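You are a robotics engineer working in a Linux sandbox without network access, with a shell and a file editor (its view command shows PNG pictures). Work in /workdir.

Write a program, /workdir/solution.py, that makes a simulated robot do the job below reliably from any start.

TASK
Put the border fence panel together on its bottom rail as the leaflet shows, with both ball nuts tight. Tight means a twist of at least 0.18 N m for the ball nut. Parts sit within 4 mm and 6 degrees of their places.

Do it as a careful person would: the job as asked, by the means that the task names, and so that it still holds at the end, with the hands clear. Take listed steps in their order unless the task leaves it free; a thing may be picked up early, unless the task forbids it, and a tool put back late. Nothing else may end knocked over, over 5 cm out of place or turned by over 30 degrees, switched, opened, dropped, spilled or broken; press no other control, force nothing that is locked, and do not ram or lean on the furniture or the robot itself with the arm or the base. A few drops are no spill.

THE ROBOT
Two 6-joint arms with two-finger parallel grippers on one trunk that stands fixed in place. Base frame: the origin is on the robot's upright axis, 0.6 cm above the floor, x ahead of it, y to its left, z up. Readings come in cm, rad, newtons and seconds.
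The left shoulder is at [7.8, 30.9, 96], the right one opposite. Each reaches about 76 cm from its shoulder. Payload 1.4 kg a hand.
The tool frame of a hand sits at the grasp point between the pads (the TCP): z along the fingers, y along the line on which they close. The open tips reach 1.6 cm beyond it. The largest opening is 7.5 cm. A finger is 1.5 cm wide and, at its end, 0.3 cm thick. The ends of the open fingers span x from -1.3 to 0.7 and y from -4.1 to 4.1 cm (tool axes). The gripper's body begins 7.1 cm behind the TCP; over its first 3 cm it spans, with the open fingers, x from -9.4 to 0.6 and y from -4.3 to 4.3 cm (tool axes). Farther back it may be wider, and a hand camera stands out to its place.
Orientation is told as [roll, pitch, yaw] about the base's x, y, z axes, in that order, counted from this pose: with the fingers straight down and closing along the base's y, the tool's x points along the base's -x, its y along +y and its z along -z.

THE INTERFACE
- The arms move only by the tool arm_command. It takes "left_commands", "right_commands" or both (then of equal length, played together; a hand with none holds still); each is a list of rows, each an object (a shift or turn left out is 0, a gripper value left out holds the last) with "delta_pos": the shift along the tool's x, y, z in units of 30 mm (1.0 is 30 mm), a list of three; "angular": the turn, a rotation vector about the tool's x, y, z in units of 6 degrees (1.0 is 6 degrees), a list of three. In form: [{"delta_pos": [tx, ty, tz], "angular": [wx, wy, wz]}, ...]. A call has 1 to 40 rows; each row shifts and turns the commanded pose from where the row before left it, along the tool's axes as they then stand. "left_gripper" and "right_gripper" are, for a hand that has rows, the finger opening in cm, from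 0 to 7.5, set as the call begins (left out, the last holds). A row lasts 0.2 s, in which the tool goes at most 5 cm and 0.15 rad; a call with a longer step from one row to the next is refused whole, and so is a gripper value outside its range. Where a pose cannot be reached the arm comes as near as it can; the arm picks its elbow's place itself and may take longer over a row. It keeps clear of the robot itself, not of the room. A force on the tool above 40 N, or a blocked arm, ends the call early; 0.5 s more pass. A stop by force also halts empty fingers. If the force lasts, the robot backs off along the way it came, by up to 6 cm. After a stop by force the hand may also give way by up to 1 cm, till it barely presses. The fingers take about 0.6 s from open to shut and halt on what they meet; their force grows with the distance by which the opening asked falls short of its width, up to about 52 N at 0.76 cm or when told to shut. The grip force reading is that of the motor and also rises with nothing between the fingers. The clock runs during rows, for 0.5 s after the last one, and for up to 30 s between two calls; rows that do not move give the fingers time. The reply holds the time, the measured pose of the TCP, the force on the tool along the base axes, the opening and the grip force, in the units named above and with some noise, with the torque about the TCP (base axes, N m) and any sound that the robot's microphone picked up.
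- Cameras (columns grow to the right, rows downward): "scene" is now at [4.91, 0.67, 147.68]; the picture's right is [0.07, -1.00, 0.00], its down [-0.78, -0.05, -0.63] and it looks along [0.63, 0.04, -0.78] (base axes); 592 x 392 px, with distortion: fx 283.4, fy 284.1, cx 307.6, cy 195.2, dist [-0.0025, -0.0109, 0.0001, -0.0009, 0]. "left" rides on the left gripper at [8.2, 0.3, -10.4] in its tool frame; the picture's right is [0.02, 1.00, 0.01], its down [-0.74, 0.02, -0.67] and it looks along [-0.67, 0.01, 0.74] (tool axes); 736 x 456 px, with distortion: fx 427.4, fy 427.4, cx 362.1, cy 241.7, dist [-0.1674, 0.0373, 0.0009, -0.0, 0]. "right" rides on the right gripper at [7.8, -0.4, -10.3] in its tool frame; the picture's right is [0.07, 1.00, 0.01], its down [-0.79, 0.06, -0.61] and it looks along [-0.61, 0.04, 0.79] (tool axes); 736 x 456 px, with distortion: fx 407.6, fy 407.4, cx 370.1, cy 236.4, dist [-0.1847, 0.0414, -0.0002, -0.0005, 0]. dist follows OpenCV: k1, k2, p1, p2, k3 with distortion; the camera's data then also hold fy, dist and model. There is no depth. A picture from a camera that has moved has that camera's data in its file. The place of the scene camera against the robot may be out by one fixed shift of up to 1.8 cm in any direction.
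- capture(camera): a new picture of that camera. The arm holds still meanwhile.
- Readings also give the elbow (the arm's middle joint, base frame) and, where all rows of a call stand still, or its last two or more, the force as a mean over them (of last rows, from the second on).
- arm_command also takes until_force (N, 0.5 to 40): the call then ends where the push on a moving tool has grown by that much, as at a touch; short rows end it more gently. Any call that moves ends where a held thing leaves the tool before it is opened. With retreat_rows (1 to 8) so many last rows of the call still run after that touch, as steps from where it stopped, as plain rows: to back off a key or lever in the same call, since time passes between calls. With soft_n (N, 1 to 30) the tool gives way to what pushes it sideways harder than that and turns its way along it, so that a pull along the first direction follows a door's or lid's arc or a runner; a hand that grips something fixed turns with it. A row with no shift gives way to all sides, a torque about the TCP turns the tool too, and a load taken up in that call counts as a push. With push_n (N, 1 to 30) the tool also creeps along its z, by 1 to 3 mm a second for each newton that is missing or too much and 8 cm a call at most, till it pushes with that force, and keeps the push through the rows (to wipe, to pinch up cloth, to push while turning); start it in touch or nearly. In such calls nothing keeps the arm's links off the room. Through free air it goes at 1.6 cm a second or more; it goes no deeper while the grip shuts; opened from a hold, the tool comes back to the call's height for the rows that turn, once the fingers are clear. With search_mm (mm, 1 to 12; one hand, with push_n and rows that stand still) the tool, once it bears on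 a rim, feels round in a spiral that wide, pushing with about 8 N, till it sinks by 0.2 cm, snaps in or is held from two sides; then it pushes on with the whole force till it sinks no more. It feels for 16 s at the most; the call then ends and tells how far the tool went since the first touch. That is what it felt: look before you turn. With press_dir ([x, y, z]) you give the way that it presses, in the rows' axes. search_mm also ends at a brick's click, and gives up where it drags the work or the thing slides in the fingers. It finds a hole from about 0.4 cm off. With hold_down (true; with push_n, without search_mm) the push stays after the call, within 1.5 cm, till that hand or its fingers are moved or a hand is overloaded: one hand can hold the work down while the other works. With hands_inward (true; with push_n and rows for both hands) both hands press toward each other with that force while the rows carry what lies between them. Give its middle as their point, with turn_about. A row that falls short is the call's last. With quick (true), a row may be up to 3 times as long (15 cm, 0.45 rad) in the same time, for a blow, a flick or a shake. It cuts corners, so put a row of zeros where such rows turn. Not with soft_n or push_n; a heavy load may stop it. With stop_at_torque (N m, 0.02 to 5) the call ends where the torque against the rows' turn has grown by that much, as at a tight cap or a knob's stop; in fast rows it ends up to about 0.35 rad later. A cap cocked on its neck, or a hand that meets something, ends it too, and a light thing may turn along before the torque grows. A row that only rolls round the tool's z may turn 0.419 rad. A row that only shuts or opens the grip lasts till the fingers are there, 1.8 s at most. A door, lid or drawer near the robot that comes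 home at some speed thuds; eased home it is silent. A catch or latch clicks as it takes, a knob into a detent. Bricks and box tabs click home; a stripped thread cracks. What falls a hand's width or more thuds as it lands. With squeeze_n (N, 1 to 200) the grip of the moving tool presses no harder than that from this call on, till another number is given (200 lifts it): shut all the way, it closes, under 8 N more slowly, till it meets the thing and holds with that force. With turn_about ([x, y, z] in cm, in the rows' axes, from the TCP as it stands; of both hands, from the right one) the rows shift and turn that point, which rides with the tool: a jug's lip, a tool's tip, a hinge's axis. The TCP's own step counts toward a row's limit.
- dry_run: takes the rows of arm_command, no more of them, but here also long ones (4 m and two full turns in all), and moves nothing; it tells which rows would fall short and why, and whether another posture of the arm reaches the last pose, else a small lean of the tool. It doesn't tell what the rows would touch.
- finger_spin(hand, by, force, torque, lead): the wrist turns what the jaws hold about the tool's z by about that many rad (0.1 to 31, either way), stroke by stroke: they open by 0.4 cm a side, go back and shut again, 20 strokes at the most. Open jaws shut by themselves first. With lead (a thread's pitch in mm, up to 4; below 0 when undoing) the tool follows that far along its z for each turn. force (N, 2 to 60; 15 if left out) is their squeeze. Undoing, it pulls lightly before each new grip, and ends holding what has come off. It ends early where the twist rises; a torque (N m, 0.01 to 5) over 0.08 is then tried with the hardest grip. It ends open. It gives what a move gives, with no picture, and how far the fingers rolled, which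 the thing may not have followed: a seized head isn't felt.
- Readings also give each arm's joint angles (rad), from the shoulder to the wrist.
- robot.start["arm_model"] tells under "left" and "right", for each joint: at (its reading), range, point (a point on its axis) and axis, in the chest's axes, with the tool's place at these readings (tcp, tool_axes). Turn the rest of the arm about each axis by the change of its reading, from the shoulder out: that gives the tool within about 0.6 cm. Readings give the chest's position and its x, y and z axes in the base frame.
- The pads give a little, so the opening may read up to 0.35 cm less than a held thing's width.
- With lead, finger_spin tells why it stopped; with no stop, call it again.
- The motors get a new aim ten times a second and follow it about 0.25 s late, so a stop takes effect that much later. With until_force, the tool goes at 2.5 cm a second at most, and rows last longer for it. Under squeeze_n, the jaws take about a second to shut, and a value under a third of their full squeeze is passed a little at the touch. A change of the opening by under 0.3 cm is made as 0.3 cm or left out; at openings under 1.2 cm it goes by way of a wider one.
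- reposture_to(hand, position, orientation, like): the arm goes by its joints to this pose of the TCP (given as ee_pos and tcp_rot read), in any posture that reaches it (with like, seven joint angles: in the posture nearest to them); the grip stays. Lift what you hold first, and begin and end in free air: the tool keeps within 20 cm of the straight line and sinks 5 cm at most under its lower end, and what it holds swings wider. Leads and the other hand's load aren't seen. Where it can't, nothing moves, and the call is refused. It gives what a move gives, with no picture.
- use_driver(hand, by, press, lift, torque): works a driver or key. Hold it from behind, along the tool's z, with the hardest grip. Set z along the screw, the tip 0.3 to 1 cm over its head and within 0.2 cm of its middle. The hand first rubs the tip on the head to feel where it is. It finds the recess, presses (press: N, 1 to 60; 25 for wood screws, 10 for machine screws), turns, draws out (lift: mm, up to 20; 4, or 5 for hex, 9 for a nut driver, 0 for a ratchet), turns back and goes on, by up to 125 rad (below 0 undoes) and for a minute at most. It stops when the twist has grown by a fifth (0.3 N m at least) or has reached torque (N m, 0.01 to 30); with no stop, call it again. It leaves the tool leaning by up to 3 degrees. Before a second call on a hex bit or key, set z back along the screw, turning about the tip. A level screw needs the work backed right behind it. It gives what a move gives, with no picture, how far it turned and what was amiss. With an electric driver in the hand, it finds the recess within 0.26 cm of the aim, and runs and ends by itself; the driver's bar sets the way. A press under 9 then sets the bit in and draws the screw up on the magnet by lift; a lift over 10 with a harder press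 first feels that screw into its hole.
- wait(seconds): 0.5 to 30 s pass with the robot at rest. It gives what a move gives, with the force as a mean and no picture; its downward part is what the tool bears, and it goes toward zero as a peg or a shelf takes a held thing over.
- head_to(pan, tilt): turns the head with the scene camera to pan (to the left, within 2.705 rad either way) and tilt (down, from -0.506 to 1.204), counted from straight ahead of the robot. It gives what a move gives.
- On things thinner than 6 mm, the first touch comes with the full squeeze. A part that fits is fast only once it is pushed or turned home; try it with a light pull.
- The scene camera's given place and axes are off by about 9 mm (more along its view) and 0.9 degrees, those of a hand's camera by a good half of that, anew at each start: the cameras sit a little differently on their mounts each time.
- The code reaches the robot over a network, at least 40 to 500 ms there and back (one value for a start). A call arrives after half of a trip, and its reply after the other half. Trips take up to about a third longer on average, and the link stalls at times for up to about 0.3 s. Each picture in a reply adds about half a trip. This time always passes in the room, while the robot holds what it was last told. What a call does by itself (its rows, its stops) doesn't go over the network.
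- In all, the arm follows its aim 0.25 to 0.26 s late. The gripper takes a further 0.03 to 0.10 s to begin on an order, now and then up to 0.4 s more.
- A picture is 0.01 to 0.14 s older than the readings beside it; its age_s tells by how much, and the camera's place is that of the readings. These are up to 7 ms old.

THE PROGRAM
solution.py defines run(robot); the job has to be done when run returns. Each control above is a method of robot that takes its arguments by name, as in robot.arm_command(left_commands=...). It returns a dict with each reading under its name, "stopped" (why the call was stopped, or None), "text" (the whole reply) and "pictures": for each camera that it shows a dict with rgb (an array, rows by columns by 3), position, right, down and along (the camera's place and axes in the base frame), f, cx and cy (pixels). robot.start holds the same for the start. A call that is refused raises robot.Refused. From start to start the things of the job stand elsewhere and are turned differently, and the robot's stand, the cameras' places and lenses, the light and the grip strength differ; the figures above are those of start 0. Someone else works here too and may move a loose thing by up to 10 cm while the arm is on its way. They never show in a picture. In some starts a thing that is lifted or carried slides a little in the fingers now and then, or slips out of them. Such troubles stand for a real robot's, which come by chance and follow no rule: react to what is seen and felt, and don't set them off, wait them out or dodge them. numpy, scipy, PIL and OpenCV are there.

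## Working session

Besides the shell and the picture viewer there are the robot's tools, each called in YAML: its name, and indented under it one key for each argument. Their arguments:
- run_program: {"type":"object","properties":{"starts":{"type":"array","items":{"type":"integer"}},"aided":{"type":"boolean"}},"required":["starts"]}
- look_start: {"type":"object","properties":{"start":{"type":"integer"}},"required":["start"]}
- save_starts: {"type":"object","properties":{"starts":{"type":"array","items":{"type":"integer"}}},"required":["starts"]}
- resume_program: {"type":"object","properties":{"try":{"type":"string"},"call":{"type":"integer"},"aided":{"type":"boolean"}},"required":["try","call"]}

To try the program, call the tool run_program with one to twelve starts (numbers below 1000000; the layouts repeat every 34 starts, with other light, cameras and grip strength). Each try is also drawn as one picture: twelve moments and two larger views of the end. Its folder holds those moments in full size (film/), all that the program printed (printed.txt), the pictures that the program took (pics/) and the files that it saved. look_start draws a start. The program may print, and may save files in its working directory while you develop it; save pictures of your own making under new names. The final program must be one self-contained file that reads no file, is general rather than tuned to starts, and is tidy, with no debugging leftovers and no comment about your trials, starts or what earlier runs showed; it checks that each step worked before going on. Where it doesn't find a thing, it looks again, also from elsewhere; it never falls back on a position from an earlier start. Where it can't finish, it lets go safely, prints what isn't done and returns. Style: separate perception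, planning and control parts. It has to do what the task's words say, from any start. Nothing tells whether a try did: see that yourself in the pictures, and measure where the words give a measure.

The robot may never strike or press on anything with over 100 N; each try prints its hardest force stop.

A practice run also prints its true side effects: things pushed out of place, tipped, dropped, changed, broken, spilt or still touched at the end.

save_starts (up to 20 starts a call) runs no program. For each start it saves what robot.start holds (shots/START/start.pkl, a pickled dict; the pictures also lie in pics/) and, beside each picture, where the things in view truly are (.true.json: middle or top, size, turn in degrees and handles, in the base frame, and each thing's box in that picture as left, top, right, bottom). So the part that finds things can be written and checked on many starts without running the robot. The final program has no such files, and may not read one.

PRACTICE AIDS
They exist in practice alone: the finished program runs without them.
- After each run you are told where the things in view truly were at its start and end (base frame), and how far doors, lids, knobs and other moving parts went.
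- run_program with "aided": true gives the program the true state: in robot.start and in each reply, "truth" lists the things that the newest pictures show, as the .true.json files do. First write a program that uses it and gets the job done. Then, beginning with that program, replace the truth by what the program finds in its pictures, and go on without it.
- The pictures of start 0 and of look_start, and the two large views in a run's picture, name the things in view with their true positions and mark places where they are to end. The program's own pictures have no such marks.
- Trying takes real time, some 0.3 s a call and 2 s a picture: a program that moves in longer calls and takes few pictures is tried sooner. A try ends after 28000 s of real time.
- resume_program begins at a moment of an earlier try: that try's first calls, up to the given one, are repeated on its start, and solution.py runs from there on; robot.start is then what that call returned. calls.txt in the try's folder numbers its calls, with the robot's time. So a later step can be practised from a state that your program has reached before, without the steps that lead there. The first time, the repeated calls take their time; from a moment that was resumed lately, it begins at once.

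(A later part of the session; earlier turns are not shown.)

```bash
cd /workdir/dev; cat src/30_belief.py
```

```text
# =============================================================================
# Perception: one Kalman filter over the arms, the cameras and the parts
# =============================================================================

JITTER = 0.0015
USUAL_BENCH_HEIGHT = 73.5


def fit_floor(seen, shape):
    """The covariance that is left in even the best fit, largest along the line of sight."""
    sight = np.r_[shape.centre - inverse(seen)[:3, 3], np.zeros(4)]
    spin = 0.0015 + 0.005 * norm(sight) / shape.extent[0] ** 2
    return np.diag(np.square([0.012] * 3 + [0.0015, 0.0015, spin, 0.002])) + 0.005 ** 2 * np.outer(sight, sight)


class Frame:
    """An uncertain pose, in the world or riding on another frame."""

    def __init__(self, world, local, spread, parent=None):
        self.world, self.local, self.parent = world, local, parent
        self.slot = world.allot(self, spread)

    @property
    def pose(self):
        return self.local if self.parent is None else self.parent.pose @ self.local

    def sensitivity(self):
        """This frame's twist for a unit error of each unknown of the filter."""
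        if self.parent is None:
            rows = np.zeros((6, len(self.world.covariance)))
        else:
            rows = adjoint(inverse(self.local)) @ self.parent.sensitivity()
        rows[:, self.slot] += np.eye(6)
        return rows

    def correct(self, change):
        self.local = self.local @ from_twist(change)

    def loosen(self, spread, about=None):
        """Admits an unseen move, given as spreads in the axes of the world pose 'about'."""
        carry = np.eye(6) if about is None else adjoint(inverse(self.pose) @ about)
        self.world.covariance[self.slot, self.slot] += (carry * np.square(spread)) @ carry.T

    def reset(self, place, spread, about=None):
        self.local = place if self.parent is None else inverse(self.parent.pose) @ place
        self.world.covariance[self.slot, :] = self.world.covariance[:, self.slot] = 0
        self.loosen(spread, about)

    def ride_on(self, parent):
        place, rows = self.pose, self.sensitivity()
        self.parent, self.local = parent, place
        if parent is not None:
            self.local = inverse(parent.pose) @ place
            rows -= adjoint(inverse(self.local)) @ parent.sensitivity()
        change = np.eye(len(self.world.covariance))
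        change[self.slot] = rows
        self.world.covariance = change @ self.world.covariance @ change.T


class Part(Frame):
    """A thing on the bench. It has a seat once it is fitted, and is checked once seen from close by."""

    def __init__(self, world, kind, place, parent):
        super().__init__(world, inverse(parent.pose) @ place, np.zeros(6), parent)
        self.kind, self.seat, self.checked = kind, None, False
        world.parts.append(self)

    @property
    def centre(self):
        return self.point(*self.kind.shape.centre)

    def point(self, x=0.0, y=0.0, z=0.0):
        return apply(self.pose, self.world.size * np.array([x, y, z]))


class Arm:
    """Where an arm truly is, given its readings and its estimated errors.

    Each joint is off by a constant, by sag under gravity, by flex under the
    motor's effort, by backlash, and by a little jitter that is new at each move.
    """

    def __init__(self, world, name, reply, shot):
        self.world, self.name = world, name
        self.nominal_foot = shift(6, 30 * SIDES[name], 96)
        self.foot = Frame(world, self.nominal_foot, np.zeros(6))
        self.foot.loosen([1.2, 0.8, 0.6, 0.012, 0.015, 0.005], shift(40, 15 * SIDES[name], 78))
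        self.errors = np.array([[0] * 6, [0, 0, 0, 0.008, 0.008, 0], [-0.06] * 6, [-0.002] * 6, [0] * 6], float)
        self.slot = world.allot(self, np.ravel([
            [0.01, 0.01, 0.012, 0.045, 0.03, 0.035], [0, 0.001, 0.002, 0.014, 0.014, 0.014],
            [0.06] * 6, [0.002] * 6, [JITTER] * 6]))
        self.command, self.lens = None, Picture(shot)
        self.read(reply)
        mount = inverse(self.nominal_foot @ forward(self.joints)) @ self.lens.told_pose
        self.camera = Frame(world, mount, [0.45, 0.45, 0.55, 0.005, 0.005, 0.005], self)

    def read(self, reply):
        axes = Rotation.from_euler("xyz", reply[f"{self.name}_tcp_rot"]).as_matrix()
        tool = inverse(self.nominal_foot) @ pose(axes, reply[f"{self.name}_ee_pos"]) @ FINGERS_DOWN
        side, raw = SIDES[self.name], reply[f"{self.name}_joint angles"]
        joints = np.array([-side * raw[0], raw[1], raw[3] - QUARTER, raw[4], side * (raw[5] - QUARTER), -side * raw[6]])
        links, weights = link_frames(joints), np.repeat([0.05, 0.5], 3)
        twists = joint_twists(links, links[6]) * weights[:, None]
        miss = to_twist(inverse(links[6]) @ tool) * weights
        joints += np.linalg.solve(twists.T @ twists + np.eye(6), twists.T @ miss).clip(-0.002, 0.002)
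        if self.command is None:
            self.command = joints
        else:
            self._renew_jitter(np.abs(joints - self.joints))
        self.joints = joints
        self.opening = reply[f"{self.name}_finger_gap"]
        self.force = np.array(reply.get(f"{self.name}_mean force", reply[f"{self.name}_ft_force"]))
        self.moment = np.array(reply[f"{self.name}_moment"])

    def _renew_jitter(self, travel):
        kept = np.exp(-np.maximum(travel - 0.001, 0) / 0.08)
        slot = np.arange(self.slot.stop - 6, self.slot.stop)
        covariance = self.world.covariance
        covariance[slot, :] *= kept[:, None]
        covariance[:, slot] *= kept
        covariance[slot, slot] += (1 - kept ** 2) * JITTER ** 2
        self.errors[4] *= kept

    @staticmethod
    def _error_terms(joints, effort):
        sag, ones = gravity_torques(joints), np.ones_like(joints)
        return np.stack([ones, sag, effort * ones, np.tanh(effort / 0.004 - sag / 0.05), ones], axis=-2)

    def deviation(self, joints, effort=0.0):
        return (self._error_terms(joints, effort) * self.errors).sum(axis=-2)

    def links(self, joints, effort=0.0):
        return self.foot.pose @ link_frames(joints + self.deviation(joints, effort))

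    @property
    def effort(self):
        return np.clip(self.command - self.joints, -0.08, 0.08)

    @property
    def pose(self):
        return self.links(self.joints, self.effort)[6]

    @property
    def load(self):
        return next((part for part in self.world.parts if part.parent is self), None)

    def solve(self, tool):
        """The joint readings at which the tool truly has this pose."""
        true = solve_joints(inverse(self.foot.pose) @ tool)
        return true - self.deviation(true)

    def sensitivity(self):
        links = self.links(self.joints, self.effort)
        rows = adjoint(inverse(links[6]) @ self.foot.pose) @ self.foot.sensitivity()
        twists = joint_twists(links, links[6])
        rows[:, self.slot] = np.hstack([twists * term for term in self._error_terms(self.joints, self.effort)])
        return rows

    def correct(self, change):
        self.errors += change.reshape(self.errors.shape)

    def spheres(self, joints, opening, cargo=None):
        """Centres and radii of spheres that cover the arm, and a cargo given in tool axes."""
        hand = hand_spheres(opening, self.camera.local)
        if cargo is not None:
            hand = np.r_[hand, cargo]
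        links = self.links(joints)
        frames = links[..., LINK_SPHERES[:, 0].astype(int), :3, :]
        on_links = np.einsum("...kij,kj->...ki", frames[..., :3], LINK_SPHERES[:, 1:4]) + frames[..., 3]
        on_hand = hand[:, :3] @ np.swapaxes(links[..., 6, :3, :3], -1, -2) + links[..., 6, None, :3, 3]
        return np.concatenate([on_links, on_hand], axis=-2), np.r_[LINK_SPHERES[:, 4], hand[:, 3]]


class KitSize:
    """The factor by which all parts differ from their nominal size."""

    def __init__(self, world):
        self.value = 1.0
        self.slot = world.allot(self, [0.04])

    def correct(self, change):
        self.value *= np.exp(change[0])


class World:
    """All that is known about where things are, with one joint covariance."""

    def __init__(self):
        self.covariance = np.zeros((0, 0))
        self.members, self.parts, self.clutter = [], [], []
        self.arms, self.head, self.rail = {}, None, None
        self.kit = KitSize(self)
        self.table = Frame(self, shift(z=USUAL_BENCH_HEIGHT), [0, 0, 1.5, 0.002, 0.002, 0])

    @property
    def size(self):
        return self.kit.value

    @property
    def bench(self):
        return self.table.pose[2, 3]

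    def allot(self, member, spread):
        start = len(self.covariance)
        self.covariance = np.pad(self.covariance, (0, len(spread)))
        self.covariance[start:, start:] = np.diag(np.square(spread))
        self.members.append(member)
        return slice(start, start + len(spread))

    def forget(self, part):
        self.parts.remove(part)
        self.members.remove(part)
        self.covariance = np.delete(np.delete(self.covariance, part.slot, 0), part.slot, 1)
        for member in self.members:
            if member.slot.start > part.slot.start:
                member.slot = slice(member.slot.start - 6, member.slot.stop - 6)

    def other(self, arm):
        return next(each for each in self.arms.values() if each is not arm)

    def of_kind(self, *kinds):
        return [part for part in self.parts if part.kind in kinds]

    def missing(self, kind):
        return kind.count - len(self.of_kind(kind))

    def inside_boards(self, points):
        """How far the points lie inside the edge of a board; negative off the boards."""
        depth = np.full(np.shape(points)[:-1], -99.0)
        for board in self.of_kind(RACK, BOARD):
            local = np.abs(apply(inverse(board.pose), points)[..., :2])
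            depth = np.maximum(depth, (board.kind.shape.boxes[0, 1, :2] * self.size - local).min(axis=-1))
        return depth

    def support(self, points):
        """Height of the bench, or of a board on it, under the points."""
        return self.bench + BOARD_THICKNESS * self.size * (self.inside_boards(points) > 0)

    def on_rail(self, x, z):
        return self.rail.pose @ shift(x * self.size, 0, z * self.size)

    def absorb(self, rows, information, pull):
        """Kalman update by evidence, in information form, on rows @ error."""
        cross = self.covariance @ rows.T
        gain = cross @ np.linalg.inv(np.eye(len(rows)) + information @ rows @ cross)
        self.covariance -= gain @ information @ cross.T
        self.covariance = (self.covariance + self.covariance.T) / 2
        change = gain @ pull
        for member in self.members:
            member.correct(change[member.slot])

    def constrain(self, rows, misses, spreads):
        weights = np.diag(1 / np.square(spreads))
        self.absorb(np.atleast_2d(rows), weights, weights @ misses)

    @staticmethod
    def relative_rows(frame, reference):
        """The twist of a frame against a reference frame, for each unknown of the filter."""
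        return frame.sensitivity() - adjoint(inverse(frame.pose) @ reference.pose) @ reference.sensitivity()

    def doubt(self, frame, reference, point):
        """Covariance, in world axes, of a point riding on a frame, against a reference frame."""
        rows = (adjoint(shift(*-point) @ frame.pose) @ self.relative_rows(frame, reference))[:3]
        return rows @ self.covariance @ rows.T

    def seize(self, arm, part):
        """The fingers have shut on a part: it now rides on the tool, midway between them and square to them."""
        part.ride_on(arm)
        part.loosen([0.05, 0.3, 0.05, 0.04, 0.015, 0.04], arm.pose)
        height = BALL_HEIGHT * self.size if part.kind is NUT else inverse(part.local)[2, 3]
        middle = apply(part.local, (inverse(part.local)[0, 3] * (part.kind is TOP_RAIL), 0, height))
        rows = adjoint(shift(*-middle) @ part.local) @ self.relative_rows(part, arm)
        if part.kind is NUT:
            return self.constrain(rows[1], [-middle[1]], [0.03])
        face = part.local[:3, np.abs(part.local[1, :2]).argmax()]
        face = face * np.sign(face[1])
        return self.constrain(rows[[1, 3, 5]], [-middle[1], -face[2], face[0]], [0.03, 0.015, 0.015])

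    def screen(self, eye, owner, ignore=()):
        """What may block the view from the pose 'eye' of a camera on the arm 'owner'."""
        to_eye = inverse(eye)
        solids = [(to_eye @ part.pose, part.kind.shape.slabs[int(part.kind is RACK):] * self.size, 0.06)
                  for part in self.parts if part not in ignore and part.kind is not BOARD]
        spheres = [np.zeros((0, 4))]
        for arm in self.arms.values():
            hand = inverse(arm.camera.local) if arm is owner else to_eye @ arm.pose
            if arm not in ignore:
                solids.append((hand, hand_shape(arm.opening).slabs, 0.1 if arm is owner else 0.3))
            if arm is not owner:
                centres, radii = arm.spheres(arm.joints, arm.opening)
                spheres.append(np.c_[apply(to_eye, centres), radii + 0.3][radii > 0.78])
        return Screen(solids, np.vstack(spheres))

    def match(self, picture, camera, thing):
        """Fits a part, or an arm's fingers, to a picture. Changes nothing."""
        is_part = isinstance(thing, Part)
        rows = np.r_[self.relative_rows(thing, camera), np.zeros((1, len(self.covariance)))]
        rows[6, self.kit.slot] = is_part
        shape, size = (thing.kind.shape, self.size) if is_part else (hand_shape(thing.opening), 1.0)
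        seen = inverse(camera.pose) @ thing.pose
        floor = fit_floor(seen, shape)
        screen = self.screen(camera.pose, camera.parent, [thing])
        fit = OutlineFitter(picture, shape, seen, size, rows @ self.covariance @ rows.T + floor, screen).fit()
        if fit:
            fit.rows, fit.floor = rows, floor
        return fit

    def accept(self, fit):
        soften = np.linalg.inv(np.eye(7) + fit.information @ fit.floor)
        self.absorb(fit.rows, soften @ fit.information, soften @ fit.pull)

    def measure(self, picture, camera, thing, merit=0.55):
        """Updates the filter by a sighting. True if seen, False if missing, None if out of view."""
        fit = self.match(picture, camera, thing)
        if fit is None:
            return None
        if fit.merit < merit:
            return False
        self.accept(fit)
        return True
```

```bash
cd /workdir/dev; cat src/40_finder.py g1.py
```

```text
# =============================================================================
# Perception: finding things whose places are not known
# =============================================================================

CLOSE_VIEW = 42.0


def bench_grid(world, step, low=(14, -85), high=(95, 85)):
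    """Points on the bench and its boards, as far as an arm can reach and a little more."""
    xs, ys = np.meshgrid(*(np.arange(first, last, step) for first, last in zip(low, high)))
    points = np.c_[xs.ravel(), ys.ravel(), np.zeros(xs.size)]
    points = points[np.hypot(points[:, 0] - 6, np.abs(points[:, 1]) - 30) < 90]
    points[:, 2] = world.support(points)
    return points


@dataclass
class Guess:
    """Where a thing may be, with spreads in world axes about its middle, and what it stands in or on."""
    kind: Kind
    place: np.ndarray
    spread: tuple
    holder: Frame
    merit: float = 0.0


class Finder:
    """Searches one picture: first by colour, then by edges, and last by fitting the outline."""

    def __init__(self, world, picture, camera):
        self.world, self.picture, self.camera = world, picture, camera
        self.is_close = camera is not world.head
        self.pixel = 1.15 * (camera.pose[2, 3] - world.bench + 4) / picture.focal
        self.edges = picture.edge_maps((0, 0), picture.valid.shape[::-1])
        self.masks = self._material_masks()

    def pixels(self, points):
        return self.picture.project(apply(inverse(self.camera.pose), points))

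    def cells(self, points):
        """Row and column of the points; those outside the picture fall on its rim."""
        pixels, (rows, columns) = self.pixels(points) + 0.5, self.picture.valid.shape
        return pixels[..., 1].clip(0, rows - 1).astype(int), pixels[..., 0].clip(0, columns - 1).astype(int)

    def window(self, width):
        return np.ones((int(width / self.pixel) | 1,) * 2, np.uint8)

    def uncovered(self, boards=False):
        """Which pixels show neither the robot nor a known thing."""
        world, eye, mask = self.world, self.camera.pose, self.picture.valid.astype(np.uint8)
        solids = [apply(part.pose, solid * world.size) for part in world.parts
                  for solid in part.kind.shape.solids[int(part.kind in (RACK, BOARD) and not boards):]]
        for arm in world.arms.values():
            solids += [apply(arm.pose, solid) for solid in hand_shape(arm.opening).solids]
            if arm is not self.camera.parent:
                solids += [centre + ring(0, radius + 0.5, sides=12) @ eye[:3, :3].T
                           for centre, radius in zip(*arm.spheres(arm.joints, arm.opening))]
        for solid in solids:
            if ((solid - eye[:3, 3]) @ eye[:3, 2]).min() > 1:
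                cv2.fillConvexPoly(mask, cv2.convexHull(np.round(self.pixels(solid)).astype(np.int32)), 0)
        return cv2.erode(mask, np.ones((3, 3), np.uint8)) > 0

    def _material_masks(self):
        """Which pixels may show which material, judged against the colour of the bench."""
        rgb = cv2.GaussianBlur(self.picture.rgb, (0, 0), 0.7)
        spots = bench_grid(self.world, 1.0, (28, -60), (80, 60))
        cells = self.cells(spots[self.world.inside_boards(spots) < 0])
        samples = rgb[cells][self.uncovered()[cells]]
        red, green, blue = samples.T
        samples = samples[(green > 55) & (2 * green > red + blue) & (red < 1.35 * blue)]
        shade = rgb / (np.median(samples, axis=0) if len(samples) > 20 else np.median(rgb)) + 0.03
        red, green, blue = np.moveaxis(shade, 2, 0)
        light, warmth = shade.mean(axis=2), (red - blue) / (red + blue)
        purple = cv2.GaussianBlur((red + blue - 2 * green) / (3 * light), (0, 0), 0.7)
        darkness = light / cv2.morphologyEx(light, cv2.MORPH_CLOSE, self.window(9))
        glow = warmth - cv2.morphologyEx(warmth, cv2.MORPH_OPEN, self.window(5))
        iron = ((darkness < 0.75) & (warmth < 0.12)) | ((darkness < 0.5) & (warmth < 0.3))
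        return {"iron": iron, "steel": iron | ((purple > 0.012) & (warmth < 0.15) & (light < 1.3)),
                "brass": (warmth > 0.3) & (glow > 0.07) & (purple < 0.05), "wood": warmth > 0.14,
                "paper": (light / darkness > 1.15) & (np.abs(warmth) < 0.15),
                "bench": (np.abs(warmth) < 0.07) & (darkness > 0.8) & (light > 0.55)}

    def colour_shares(self, spots, offsets, mask, least):
        """Which spots have enough of these offsets on the mask: 1 is right, -1 wrong and 0 covered."""
        index, right, wrong = np.arange(len(spots)), np.zeros(len(spots)), np.zeros(len(spots))
        for some in np.split(offsets, (1, 4)):
            values = mask[self.cells(spots[index, None] + some)]
            right[index] += (values > 0).sum(axis=1)
            wrong[index] += (values < 0).sum(axis=1)
            index = index[wrong[index] <= 2 + right[index]]
        shares = right / (right + wrong + 1)
        return np.where((right > 0.35 * len(offsets)) & (shares > least), shares, 0)

    def edge_merits(self, kind, turned, spots, edges):
        """How well the outline of a thing with these axes meets the picture's edges at each spot."""
        size, merits = self.world.size, np.zeros(len(spots))
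        tiles = np.floor(spots[:, :2] / (60 * self.pixel)) @ (1, 1000)
        for tile in np.unique(tiles):
            some = spots[tiles == tile]
            seen = inverse(self.camera.pose) @ shift(*some.mean(axis=0)) @ turned
            points, normals = OutlineFitter(self.picture, kind.shape, seen, size, np.eye(7), Screen()).outline(np.zeros(7))
            if len(points) > 15:
                few = slice(None, None, len(points) // 60 + 1)
                ways = np.round(np.arctan2(normals[few, 1], normals[few, 0]) / np.pi * EDGE_DIRECTIONS).astype(int)
                cells = self.cells(some[:, None] + apply(turned, points[few] * size))
                merits[tiles == tile] = edges[(ways % EDGE_DIRECTIONS, *cells)].mean(axis=1)
        return merits

    def spots_for(self, kind, step):
        spots, eye = bench_grid(self.world, step), self.camera.pose[:3, 3]
        if kind in LOOSE_KINDS:
            spots = spots[(np.abs(apply(inverse(self.world.rail.pose), spots)[:, :2] - (0, 3)) < (70, 38)).all(axis=1)]
        if kind in FIXTURES:
            spots[:, 2] = self.world.bench
        return spots[norm(spots - eye) < CLOSE_VIEW + kind.shape.extent.max() / 2] if self.is_close else spots

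    def guesses(self, kind, leaning, most):
        """The likeliest places for a thing of this kind that rests with this lean."""
        world, rest = self.world, kind.resting(leaning, self.world.size)
        length = np.abs(rest[:2, :3] * kind.shape.extent).max()
        step = max(0.3, length / 45)
        turn_step = min(2 * step / length, 0.3 if self.is_close else 0.4)
        if kind.period > np.pi:
            yaws = heading(world.rail.pose) + np.arange(-0.6, 0.6, turn_step)
        else:
            yaws = np.arange(0, kind.period if np.sin(leaning) < 0.1 else 2 * np.pi, turn_step) - np.pi
        mask = np.where(self.masks[kind.material], 1, -1).astype(np.int8) * self.uncovered(kind is BOARD)
        edges = np.array([cv2.dilate(each, self.window(1.3 * step)) for each in self.edges])
        spots = self.spots_for(kind, step) + 0.6 * UP * (kind is TOP_RAIL)
        near_material = cv2.dilate((mask > 0).astype(np.uint8), self.window(1 + length / 10))
        spots = spots[near_material[self.cells(spots + apply(rest, kind.shape.centre * world.size))] > 0]
        found = [np.zeros((0, 5))]
        for yaw in yaws:
            turned = turn(Z, yaw) @ rest
            shares = self.colour_shares(spots, apply(turned, kind.shape.core * world.size), mask, 0.6)
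            good = np.flatnonzero(shares)
            merits = self.edge_merits(kind, turned, spots[good], edges) + 0.3 * shares[good]
            found.append(np.c_[spots[good], np.full(len(good), yaw), merits])
        found, chosen = np.concatenate(found), []
        while len(found) and len(chosen) < most and found[:, 4].max() > 0.45:
            best = found[found[:, 4].argmax()]
            chosen.append(best)
            is_crowded = sum(norm(each[:2] - best[:2]) < 2 for each in chosen) > self.is_close
            is_alike = is_crowded | (np.abs(wrap(found[:, 3] - best[3], np.ptp(yaws) + turn_step)) < 1.5 * turn_step)
            found = found[~((norm(found[:, :2] - best[:2]) < 2) & is_alike)]
        return [Guess(kind, shift(*each[:3]) @ turn(Z, each[3]) @ rest,
                      self.spread_at(kind, each[:3], step, turn_step), world.table) for each in chosen]

    def spread_at(self, kind, spot, step, turn_step):
        """Small things may lean on a board's edge, and the top rail on whatever is under it."""
        height, tilt = 0.03, 0.003
        if kind is TOP_RAIL:
            height, tilt = 0.6, 0.05
        elif kind is LEAFLET:
            tilt = 0.03
        elif kind in (SHOE, NUT, FINIAL):
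            height, tilt = (0.35, 0.17) if abs(self.world.inside_boards(spot)) < 2 else (0.04, 0.015)
        return step, step, height, tilt, tilt, 0.6 * turn_step

    def rack_guesses(self, kind):
        holes = [(x, 0) for x in RACK_POSTS] if kind is POST else [(x, RACK_DEPTH) for x in RACK_PICKETS]
        return [Guess(kind, rack.pose @ shift(*self.world.size * np.r_[hole, RACK_FLOOR]),
                      (0.15, 0.15, 0.05, 0.006, 0.006, 0.01), rack) for rack in self.world.of_kind(RACK) for hole in holes]

    def share_in_view(self, part):
        seen = apply(inverse(self.camera.pose) @ part.pose, part.kind.shape.core * self.world.size)
        screen = self.world.screen(self.camera.pose, self.camera.parent, [part])
        return np.mean(self.picture.shows(seen) & ~screen.hides(seen))

    def try_out(self, guess, least=np.inf):
        """Fits a guess and notes its merit. With enough of it, the thing joins the world."""
        world, others = self.world, self.world.of_kind(*LOOSE_KINDS)
        part = Part(world, guess.kind, guess.place, guess.holder)
        part.loosen(guess.spread, shift(*part.centre))
        is_free = all(norm((part.centre - other.centre)[:2]) > 1.7 for other in others)
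        share = self.share_in_view(part) if is_free else 0
        fit = world.match(self.picture, self.camera, part) if share > 0.3 else None
        guess.merit = fit.merit - 0.25 * (1 - share) if fit else 0
        if guess.merit < least:
            return world.forget(part)
        if guess.holder is world.table:
            part.loosen((8, 8, 0, 0, 0, 0.3), shift(*part.centre))
        world.accept(fit)
        part.checked = self.is_close or part.kind is TOP_RAIL
        return part

    def find(self, kinds, guesses, least):
        """Adopts the best of the guesses, as long as the kit lacks things of these kinds."""
        for guess in guesses:
            self.try_out(guess)
        for guess in sorted(guesses, key=lambda each: -each.merit):
            lacking = sum(kind.count for kind in kinds) - sum(
                part.checked or not self.is_close for part in self.world.of_kind(*kinds))
            if guess.merit > least and lacking > 0:
                self.try_out(guess, least)

    def find_fixtures(self):
        for kind in FIXTURES:
            if self.world.missing(kind) and (self.world.rail or kind is BOTTOM_RAIL):
                self.find([kind], self.guesses(kind, 0, 3), 0.2 if kind is LEAFLET else 0.35)
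            self.world.rail = next(iter(self.world.of_kind(BOTTOM_RAIL)), None)

    def find_clutter(self):
        """Notes the cloths, which are all that is large, warm in colour and not a board."""
        cloth = (self.masks["wood"] & self.uncovered(boards=True)).astype(np.uint8)
        cloth = cv2.morphologyEx(cv2.morphologyEx(cloth, cv2.MORPH_CLOSE, self.window(1.5)), cv2.MORPH_OPEN, self.window(5))
        spots = bench_grid(self.world, 2.5)
        spots = spots[(cloth[self.cells(spots + 2 * UP)] > 0) & (np.abs(spots[:, 1]) > 15)]
        self.world.clutter = []
        for x in np.unique(spots[:, 0]):
            ys = np.sort(spots[spots[:, 0] == x, 1])
            for run in np.split(ys, np.flatnonzero(np.diff(ys) > 3) + 1):
                self.world.clutter.append((np.r_[x - 1.2, run[0] - 0.5, 0], np.r_[x + 1.2, run[-1] + 0.5, 6]))
        self.masks["brass"] &= cloth == 0

    def find_parts(self):
        """Finds what the kit lacks. Seen from close by, the unchecked parts are found anew."""
        world = self.world
        for part in world.of_kind(*LOOSE_KINDS) if self.is_close else []:
            if not part.checked and norm(part.centre - self.camera.pose[:3, 3]) < CLOSE_VIEW - 2:
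                if self.share_in_view(part) > 0.75:
                    world.forget(part)

        def lacks(kinds):
            return sum(world.missing(kind) for kind in kinds) > 0

        for kinds in ([POST], [PLAIN, TWISTED]):
            if lacks(kinds):
                self.find(kinds, [guess for kind in kinds for guess in self.rack_guesses(kind)], 0.5)
            if lacks(kinds):
                self.find(kinds, [guess for kind in kinds for guess in self.guesses(kind, 0, 4)], 0.55)
        for kinds, least in (([TOP_RAIL], 0.45), ([FINIAL], 0.5), ([SHOE, NUT], 0.5)):
            if lacks(kinds):
                self.find(kinds, [guess for kind in kinds for leaning in (0, *kind.leans)
                                  for guess in self.guesses(kind, leaning, 2 + 2 * kind.count)], least)
import sys
from sol import *
def scene_world(st):
    s=pickle.load(open(f'/workdir/shots/{st}/start.pkl','rb'));w=World()
    for h in SIDES: w.arms[h]=Arm(w,h,s,s['pictures'][h])
    pic=Picture(s['pictures']['scene']);w.head=Frame(w,pic.told_pose,[1.1,1.1,1.3,.01,.01,.01])
    t=time.time();f=Finder(w,pic,w.head);f.find_fixtures();t1=time.time()
    if w.rail and not os.environ.get('FIX'): f.find_clutter();f.find_parts()
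    return w,pic,f,(t1-t,time.time()-t1)
if __name__=='__main__':
  ims=[]
  for st in map(int,sys.argv[1:]):
    H.labels={};w,pic,f,ts=scene_world(st);tr=saved_truth(st);r=[t for t in tr if t['name']=='bottom rail'][0]
    out=[]
    if w.rail:
        off=np.array(r['centre'])-w.rail.centre;used=set()
        for t in tr:
            p=min(w.of_kind(BOTTOM_RAIL,*LOOSE_KINDS),key=lambda p:norm(p.centre+off-t['centre']));dd=norm(p.centre+off-t['centre'])
            if dd>2.5: out.append('MISS %s %s'%(t['name'],t['centre'][:2]))
            else:
                used.add(p)
                if p.kind.name!=t['name']: out.append('%s as %s'%(t['name'],p.kind.name))
                elif abs(lean(p.pose)/DEG-t['tilt'])>25: out.append('%s lean %.0f'%(t['name'],lean(p.pose)/DEG))
        out+=['+%s%s %s'%(p.kind.name[:8],'' if p.kind in FIXTURES else p.centre[:2].round(),H.labels[p][1]) for p in w.parts if p not in used]
    print(st,'%.0f+%.0fs k %.3f/%.3f'%(*ts,w.size,r['size'][0]/32),'; '.join(out),flush=True)
    im=overlay(w,pic,w.head,things=w.parts,zoom=2,labels=H.labels)
    for lo,hi in w.clutter: cv2.line(im,*[tuple((2*f.pixels(np.array([lo[0]+1.2,y,w.bench]))).astype(int)) for y in(lo[1],hi[1])],(255,0,255))
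    im=im[60:660,100:1100].copy();cv2.putText(im,str(st),(5,25),0,.8,(0,255,255),2);ims.append(im)
  if len(ims)%2: ims.append(ims[0]*0)
  cv2.imwrite('/workdir/tmp/a.png',np.vstack([np.hstack(ims[i:i+2]) for i in range(0,len(ims),2)]))
```

```bash
cd /workdir/dev; cat src/50_plan.py src/55_views.py
```

```text
# =============================================================================
# Planning: room to move, and paths through it
# =============================================================================

JOINT_LEVERS = np.array([55, 50, 40, 25, 22, 12])
TRAVEL_MARGIN = 2.4
ROBOT_BOXES = [((-20, -42, 70), (14, 42, 90)), ((-12, -12, 90), (7, 12, 155))]


def cargo_spheres(kind, size, in_tool):
    """Rows of x, y, z and radius that cover a part which has this pose in the tool."""
    spheres = []
    for low, high in kind.shape.boxes * size:
        half = (high - low) / 2
        radius = 0.95 * norm(np.sort(half)[:2])
        reach = np.eye(3)[half.argmax()] * max(half.max() - 0.7 * radius, 0)
        for share in np.linspace(-1, 1, int(1.5 * norm(reach) / radius) + 2):
            spheres.append((*apply(in_tool, (low + high) / 2 + share * reach), radius))
    return np.array(spheres)


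class Room:
    """What one arm has to keep clear of. Each box has a factor on the margin that it needs."""

    def __init__(self, world, arm, without=(), partner=True):
        self.arm = arm
        boxes = [(np.eye(4), (-50, -150, 0), (200, 150, world.bench), 0.35)]
        boxes += [(np.eye(4), low, high, 1.5) for low, high in ROBOT_BOXES]
        boxes += [(world.table.pose, *box, 0.5) for box in world.clutter]
        for part in world.parts:
            if part not in without and part.parent is not arm:
                for low, high in part.kind.shape.boxes * world.size:
                    is_support = part.kind is BOTTOM_RAIL or (part.kind in (RACK, BOARD) and low[2] == 0)
                    boxes.append((part.pose, low, high, 0.35 if is_support else 1.0))
        frames, lows, highs, cares = (np.array(column, np.float32) for column in zip(*boxes))
        to_local = inverse(frames @ shift(*(lows + highs).T / 2)).astype(np.float32)
        self.to_local, self.halves, self.cares = to_local[:, :3], (highs - lows)[..., None] / 2, cares[:, None]
        self.balls = np.array([(6, 30 * side, 94, 6.0) for side in SIDES.values()])
        if partner:
            other = world.other(arm)
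            self.add_arm(other, other.joints, other.opening)

    def add_arm(self, arm, joints, opening):
        self.balls = np.r_[self.balls, np.column_stack(arm.spheres(joints, opening))]

    def box_distances(self, points):
        """Rows: boxes. Columns: points."""
        local = self.to_local @ np.vstack([points.T, np.ones(len(points))]).astype(np.float32)
        outside = np.maximum(np.abs(local, out=local) - self.halves, 0, out=local)
        return np.sqrt(np.einsum("bin,bin->bn", outside, outside))

    def gaps(self, points, radii, least_care=0.0):
        """The clearance of each sphere, divided by the factor of what is nearest."""
        to_boxes = (self.box_distances(points) - radii) / np.maximum(self.cares, least_care)
        to_balls = (cdist(points, self.balls[:, :3]) - self.balls[:, 3]).min(axis=1) - radii
        return np.minimum(to_boxes.min(axis=0), to_balls / 2)

    def ease(self, joints, opening, cargo=None, travelling=False):
        """For each row of joint angles, the clearance as a share of the margin that is wanted."""
        if len(joints) > 60:
            return np.concatenate([self.ease(some, opening, cargo, travelling) for some in np.array_split(joints, 2)])
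        centres, radii = self.arm.spheres(joints, opening, cargo)
        first = len(LINK_SPHERES)
        gaps = self.gaps(centres.reshape(-1, 3), np.tile(radii, len(joints)), 0.8 * travelling).reshape(len(joints), -1)
        own = (norm(centres[:, first:, None] - centres[:, None, :4]) - radii[:4]).min(axis=2) - radii[first:]
        gaps[:, first:] = np.minimum(gaps[:, first:], own)
        if travelling:
            return gaps[:, 2:].min(axis=1) / TRAVEL_MARGIN
        wanted = np.minimum(0.4 + 0.08 * norm(centres[0] - self.arm.links(joints[0])[6, :3, 3]) - 0.04 * opening, 2.0)
        return (gaps / wanted)[:, 2:].min(axis=1)


class PathFinder:
    """Bidirectional random trees in joint space. Long parts are carried nearly level."""

    def __init__(self, world, arm, goal, demand=1.0):
        self.arm, self.room, self.demand = arm, Room(world, arm), demand
        self.ends = np.array([arm.joints, goal])
        self.cargo = self.upright = None
        if arm.load:
            in_tool = arm.load.local
            self.cargo = cargo_spheres(arm.load.kind, world.size, in_tool)
            if arm.load.kind in (*BARS, TOP_RAIL):
                self.upright = in_tool[:3, 2]
                self.most_lean = self.leans(self.ends).max() + 0.4
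        self.end_ease = self.room.ease(self.ends, arm.opening, self.cargo, True)
        self.least_room = min(0.03, joint_room(self.ends).min() - 0.001)

    def leans(self, joints):
        return np.arccos(np.clip(self.arm.links(joints)[:, 6, 2, :3] @ self.upright, -1, 1))

    def allows(self, joints):
        good = joint_room(joints) >= self.least_room
        if self.upright is not None:
            good &= self.leans(joints) < self.most_lean
        if good.any():
            from_ends = norm((joints[good, None] - self.ends) * JOINT_LEVERS)
            needed = np.minimum(1, (self.end_ease - 0.1 + 0.05 * from_ends).min(axis=1))
            ease = self.room.ease(joints[good], self.arm.opening, self.cargo, True)
            good[good] = ease >= np.minimum(needed, needed * self.demand)
        return good

    def advance(self, start, goal):
        """The farthest allowed point on the straight way, and whether that is the goal."""
        way = np.linspace(start, goal, int(norm((goal - start) * JOINT_LEVERS) / 1.5) + 3)
        for first in range(1, len(way), 15):
            good = self.allows(way[first:first + 15])
            if not good.all():
                return way[max(first + good.argmin() - 2, 0)], False
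        return goal, True

    def shorten(self, path):
        for _ in range(2):
            rest = [point for a, b in zip(path, path[1:]) for point in np.linspace(a, b, 4)[1:]]
            path = path[:1]
            while rest:
                index = next((k for k in range(len(rest) - 1, 0, -1) if self.advance(path[-1], rest[k])[1]), 0)
                path, rest = path + [rest[index]], rest[index + 1:]
            path.reverse()
        return path

    def find(self):
        """Joint angles from the present ones to the goal, or None."""
        start, goal = self.ends
        if self.advance(start, goal)[1]:
            return [start, goal]
        random = np.random.default_rng(0)
        samples = start + random.uniform(-0.2, 1.2, (1500, 1)).clip(0, 1) * (goal - start)
        samples += random.normal(0, 1, samples.shape) * random.uniform(3, 22, (len(samples), 1)) / JOINT_LEVERS
        trees = [[[start]], [[goal]]]
        batches = (batch[self.allows(batch)] for batch in np.split(samples, 30))
        for count, sample in enumerate(itertools.islice(itertools.chain.from_iterable(batches), 200)):
            for tree in trees[::-1 if count % 2 else 1]:
                branch = min(tree, key=lambda each: norm((each[-1] - sample) * JOINT_LEVERS))
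                sample, joined = self.advance(branch[-1], sample)
                tree.append(branch + [sample])
            if joined:
                return self.shorten(trees[0][-1] + trees[1][-1][-2::-1])
        return None


def plan_path(world, arm, goal):
    return PathFinder(world, arm, goal).find() or PathFinder(world, arm, goal, 0.5).find()


# =============================================================================
# Planning: grasps, and moves from one place to another
# =============================================================================

TILTS = np.arange(-50, 101, 6) * DEG
FINGERTIP = 1.62

# Where a part may be gripped: x and z on the part, and the drawback of that spot.
GRIP_SPOTS = {
    SHOE: [(0, 0.6, 0)],
    PLAIN: [(0, 18.2, 0.2), (0, 16.5, 0.1), (0, 14.0, 0), (0, 10.5, 0)],
    TWISTED: [(0, 20.2, 0.2), (0, 18.5, 0.1), (0, 16.8, 0)],
    POST: [(0, 14.8, 0.1), (0, 13.0, 0), (0, 10.5, 0)],
    TOP_RAIL: [(x, 0.4, (x / 5) ** 2) for x in (0, -2, 2, -4, 4, -6, 6)],
    NUT: [(0, BALL_HEIGHT, 0)],
    FINIAL: [(0, 1.2, 0)],
}


@dataclass
class Station:
    """A pose of a part, and how far the part moves straight up or down there."""
    pose: np.ndarray
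    rise: float


@dataclass
class Move:
    """One pick and place. The hold is the tool's pose in the part's axes."""
    part: Part
    arm: Arm
    hold: np.ndarray
    target: Station
    cost: float


def grip_opening(world, kind):
    return kind.width * world.size + 1.6


def possible_holds(world, kind, place):
    """Tool poses in the axes of a part that has this pose, and their drawbacks."""
    if kind is NUT:
        across = [turn(Z, yaw)[:3, 1] for yaw in np.arange(0, 360, 15) * DEG]
    else:
        across = [sign * place[:3, axis] for axis in ((Y,) if kind is TOP_RAIL else (X, Y)) for sign in (1, -1)]
    holds, drawbacks = [], []
    for closing, (x, z, drawback) in itertools.product(across, GRIP_SPOTS[kind]):
        if abs(closing[2]) < 0.6:
            spot = apply(place, np.array([x, 0, z]) * world.size)
            height = spot[2] - (place[2, 3] if kind is SHOE else world.support(spot))
            depth = np.clip(FINGERTIP + 0.25 - height, 0.4, 1.3)
            lift = np.maximum((FINGERTIP - depth) * np.cos(TILTS) + 0.45 * np.abs(np.sin(TILTS)) + 0.2 - height, 0)
            front = unit(np.cross(UP, closing))
            upright = pose(np.c_[front, closing, np.cross(front, closing)], spot)
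            holds.append(inverse(place) @ shift(z=lift) @ upright @ turn(Y, -TILTS) @ shift(z=-depth))
            drawbacks.append(drawback + 0.1 * (TILTS - 0.5) ** 2)
    holds, drawbacks = np.concatenate(holds), np.concatenate(drawbacks)
    if kind is NUT:
        askew = np.abs(holds[:, 2, 1])
        return holds[askew < 0.6], (drawbacks + 3 * askew)[askew < 0.6]
    return holds, drawbacks


def standoff(kind, tools):
    """The poses from which the open hand comes to these grasps, and to which it withdraws."""
    if kind in BARS:
        return tools @ shift(z=-4.5)
    return shift(z=2.5 if kind is FINIAL else 1.5) @ tools @ shift(z=-3.0)


def swung(tool, point, axis, angles):
    """The tool pose turned by each of the angles about an axis through a point."""
    swings = np.array([from_twist(np.r_[0, 0, 0, angle * axis]) for angle in angles])
    return shift(*point) @ swings @ shift(*-point) @ tool


def spiral(tool, point, radius, swing):
    """Tool poses that spiral out from this one and back, swinging about the upright through a point."""
    rows = np.arange(1, 25)
    growth = np.minimum(rows / 17, (rows[-1] - rows) / 5).clip(0, 1)
    offsets = shift(radius * growth * np.cos(1.0 * rows), radius * growth * np.sin(1.0 * rows))
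    return offsets @ swung(tool, point, UP, swing * growth * np.sin(0.6 * rows))


def corner_first(tool, point, diagonal):
    """Tool poses that dip one corner of a blunt foot into its hole, slide it home and set it upright."""
    rows = np.arange(20)
    along = np.interp(rows, (4, 10), (-0.4, 0.05))
    height = np.interp(rows, (0, 4, 12, 19), (0.7, 0, 0, -0.4))
    tilt = np.interp(rows, (10, 17), (0.13, 0))
    return shift(*(np.outer(diagonal, along) + np.outer(UP, height))) @ swung(tool, point, np.cross(UP, diagonal), tilt)


class MovePlanner:
    """Chooses the arm, the grasp and, where one move will not do, a stopover for a part."""

    def __init__(self, world, part):
        self.world, self.part, self.kind = world, part, part.kind
        self.rooms = {arm: Room(world, arm, [part], partner=False) for arm in world.arms.values()}

    def costs(self, arm, tools, rises, rough):
        """How awkward it is to work at these tool poses; rough leaves out the obstacles."""
        away = standoff(self.kind, tools)
        above = shift(z=rises) @ tools
        joints = arm.solve(np.stack([tools, away, above, (tools + away) / 2, (tools + above) / 2], axis=1))
        room = joint_room(joints).min(axis=1)
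        costs = np.where(room > 0.015, 2 * np.maximum(1 - room / 0.2, 0) ** 2, np.inf)
        costs += np.nan_to_num(0.5 * joints[:, 0, 4] ** 4)
        for key in range(0 if rough else joints.shape[1]):
            alive = np.isfinite(costs)
            if alive.any():
                ease = self.rooms[arm].ease(joints[alive, key], grip_opening(self.world, self.kind))
                costs[alive] += np.where(ease > 0.3, 3 * np.maximum(1 - ease / 1.3, 0) ** 2, np.inf)
        return costs

    def best_move(self, source, targets, rough=False):
        holds, drawbacks = possible_holds(self.world, self.kind, source.pose)
        places, rises = np.array([each.pose for each in targets]), [each.rise for each in targets]
        moves = []
        for arm in self.rooms:
            first = drawbacks + self.costs(arm, source.pose @ holds, source.rise, rough)
            usable = np.flatnonzero(np.isfinite(first))
            if len(usable):
                tools = (places[:, None] @ holds[usable]).reshape(-1, 4, 4)
                total = self.costs(arm, tools, np.repeat(rises, len(usable)), rough).reshape(len(targets), -1)
                total += first[usable]
                target, hold = np.unravel_index(total.argmin(), total.shape)
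                moves.append(Move(self.part, arm, holds[usable[hold]], targets[target], total[target, hold]))
        return min((move for move in moves if np.isfinite(move.cost)), key=lambda move: move.cost, default=None)


# =============================================================================
# Planning: where to look from
# =============================================================================

@dataclass
class Mate:
    """A point on a carried part, and the point on another part that it has to meet."""
    part: Part
    point: tuple
    base: Part
    base_point: tuple

    @property
    def here(self):
        return self.part.point(*self.point)

    @property
    def there(self):
        return self.base.point(*self.base_point)

    @property
    def doubt(self):
        """How ill known the sideways gap between the two points is."""
        covariance = self.part.world.doubt(self.part, self.base, self.here)
        return np.sqrt(np.linalg.eigvalsh(covariance[:2, :2])[-1])


@dataclass(eq=False)
class Seat:
    """Where the leaflet wants a part: along the bottom rail, and with its foot this high over the bench."""
    kind: Kind
    x: float
    z: float


def stages_of(world, part, seat, place):
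    """The groups of mates that a part meets, one after the other, on its way down to this pose."""
    def tops(*kinds):
        bases = [base for base in world.of_kind(*kinds) if base.seat and (seat.kind is TOP_RAIL or base.seat.x == seat.x)]
        return [Mate(part, (round(place[:3, 0] @ world.rail.pose[:3, 0]) * (base.seat.x - seat.x), 0, 0),
                     base, (0, 0, base.kind.shape.extent[2])) for base in bases]

    into_rail = [Mate(part, (0, 0, 0), world.rail, (seat.x, 0, RAIL_TOP))]
    stages = {SHOE: [into_rail], PLAIN: [tops(SHOE), into_rail], TWISTED: [tops(SHOE), into_rail], POST: [into_rail],
              TOP_RAIL: [tops(TWISTED), tops(PLAIN), tops(POST)], NUT: [tops(POST)], FINIAL: [tops(PLAIN, TWISTED)]}
    return [mates for mates in stages[seat.kind] if mates]


def view_points(world, arm, target, distances, count=40, bearing=None):
    """Free joint angles, the handiest first, at which the arm's camera looks past its fingers at a point."""
    random, tries, room = np.random.default_rng(), 6000, Room(world, arm)
    rays = unit(np.c_[random.uniform(-0.55, 0.55, tries), random.uniform(-0.36, -0.05, tries), np.ones(tries)])
    in_camera = rays * random.uniform(*distances, (tries, 1))
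    fingers = Screen([(inverse(arm.camera.local), hand_shape(FULL_OPENING).slabs, 1.0)])
    in_tool = apply(arm.camera.local, in_camera[~fingers.hides(in_camera)])
    yaws, tilts, rolls = random.uniform((-2.6, -0.5, -0.3), (2.6, 1.3, 0.3), (len(in_tool), 3)).T
    tools = shift(*target) @ tool_axes(yaws, tilts) @ turn(Z, rolls) @ shift(*-in_tool.T)
    joints, to_eyes = arm.solve(tools), (tools @ arm.camera.local)[:, :3, 3] - target
    usable = (joint_room(joints) > 0.08) & (np.abs(joints[:, 4]) < 1.15)
    if bearing is not None:
        usable &= bearing(unit(to_eyes))
    usable[usable] = room.gaps(tools[usable, :3, 3], 3.0) > TRAVEL_MARGIN
    usable[usable] = ~world.screen(shift(*target), None, [arm, *world.parts]).hides(to_eyes[usable])
    joints = joints[usable][:5 * count]
    if len(joints):
        joints = joints[room.ease(joints, FULL_OPENING, travelling=True) > 1.05][:count]
    return joints[np.argsort(norm((joints - arm.joints) * JOINT_LEVERS))]


def sight(world, arm, joints, part, about):
    """Information that a picture would give on a part's twist, in world axes about a point."""
    eye = arm.links(joints)[6] @ arm.camera.local
    seen = inverse(eye) @ part.pose
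    information = OutlineFitter(arm.lens, part.kind.shape, seen, world.size, np.eye(7),
                                world.screen(eye, arm, [part])).promise()
    information = np.linalg.solve(np.eye(6) + information @ fit_floor(seen, part.kind.shape)[:6, :6], information)
    carry = adjoint(inverse(part.pose) @ shift(*about))
    return carry.T @ information @ carry


def views_of_mate(world, arm, mate):
    """Joint angles from which a picture tells much about a mate's gap, the best first."""
    rows = adjoint(shift(*-mate.here) @ mate.part.pose) @ world.relative_rows(mate.part, mate.base)
    known = np.linalg.inv(rows @ world.covariance @ rows.T + np.diag(np.square([0.05] * 3 + [0.001] * 3)))
    steady = np.diag(1 / np.square([0.2] * 3 + [0.004] * 3))

    def drawback(joints):
        of_part, of_base = (sight(world, arm, joints, each, mate.here) for each in (mate.part, mate.base))
        gained = of_part - of_part @ np.linalg.solve(of_part + of_base + steady, of_part)
        doubt = np.sqrt(np.trace(np.linalg.inv(known + gained)[:2, :2]))
        return doubt * (1 + 0.002 * norm((joints - arm.joints) * JOINT_LEVERS))

    target = (mate.here + mate.there) / 2
    return sorted(view_points(world, arm, target, (16, 40), bearing=lambda way: way[:, 2] > 0.15), key=drawback)


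def plan_view_of_part(world, arm, part, distances, bearing=None):
    """Joint angles from which the arm's camera sees a part well, or None."""

    def merit(joints):
        seen = np.trace(sight(world, arm, joints, part, part.centre)[:3, :3])
        return np.sqrt(seen) / (1 + 0.004 * norm((joints - arm.joints) * JOINT_LEVERS))

    views = [(merit(joints), joints) for joints in view_points(world, arm, part.centre, distances, 20, bearing)]
    return max((view for view in views if view[0] > 0), key=lambda view: view[0], default=(0, None))[1]
```

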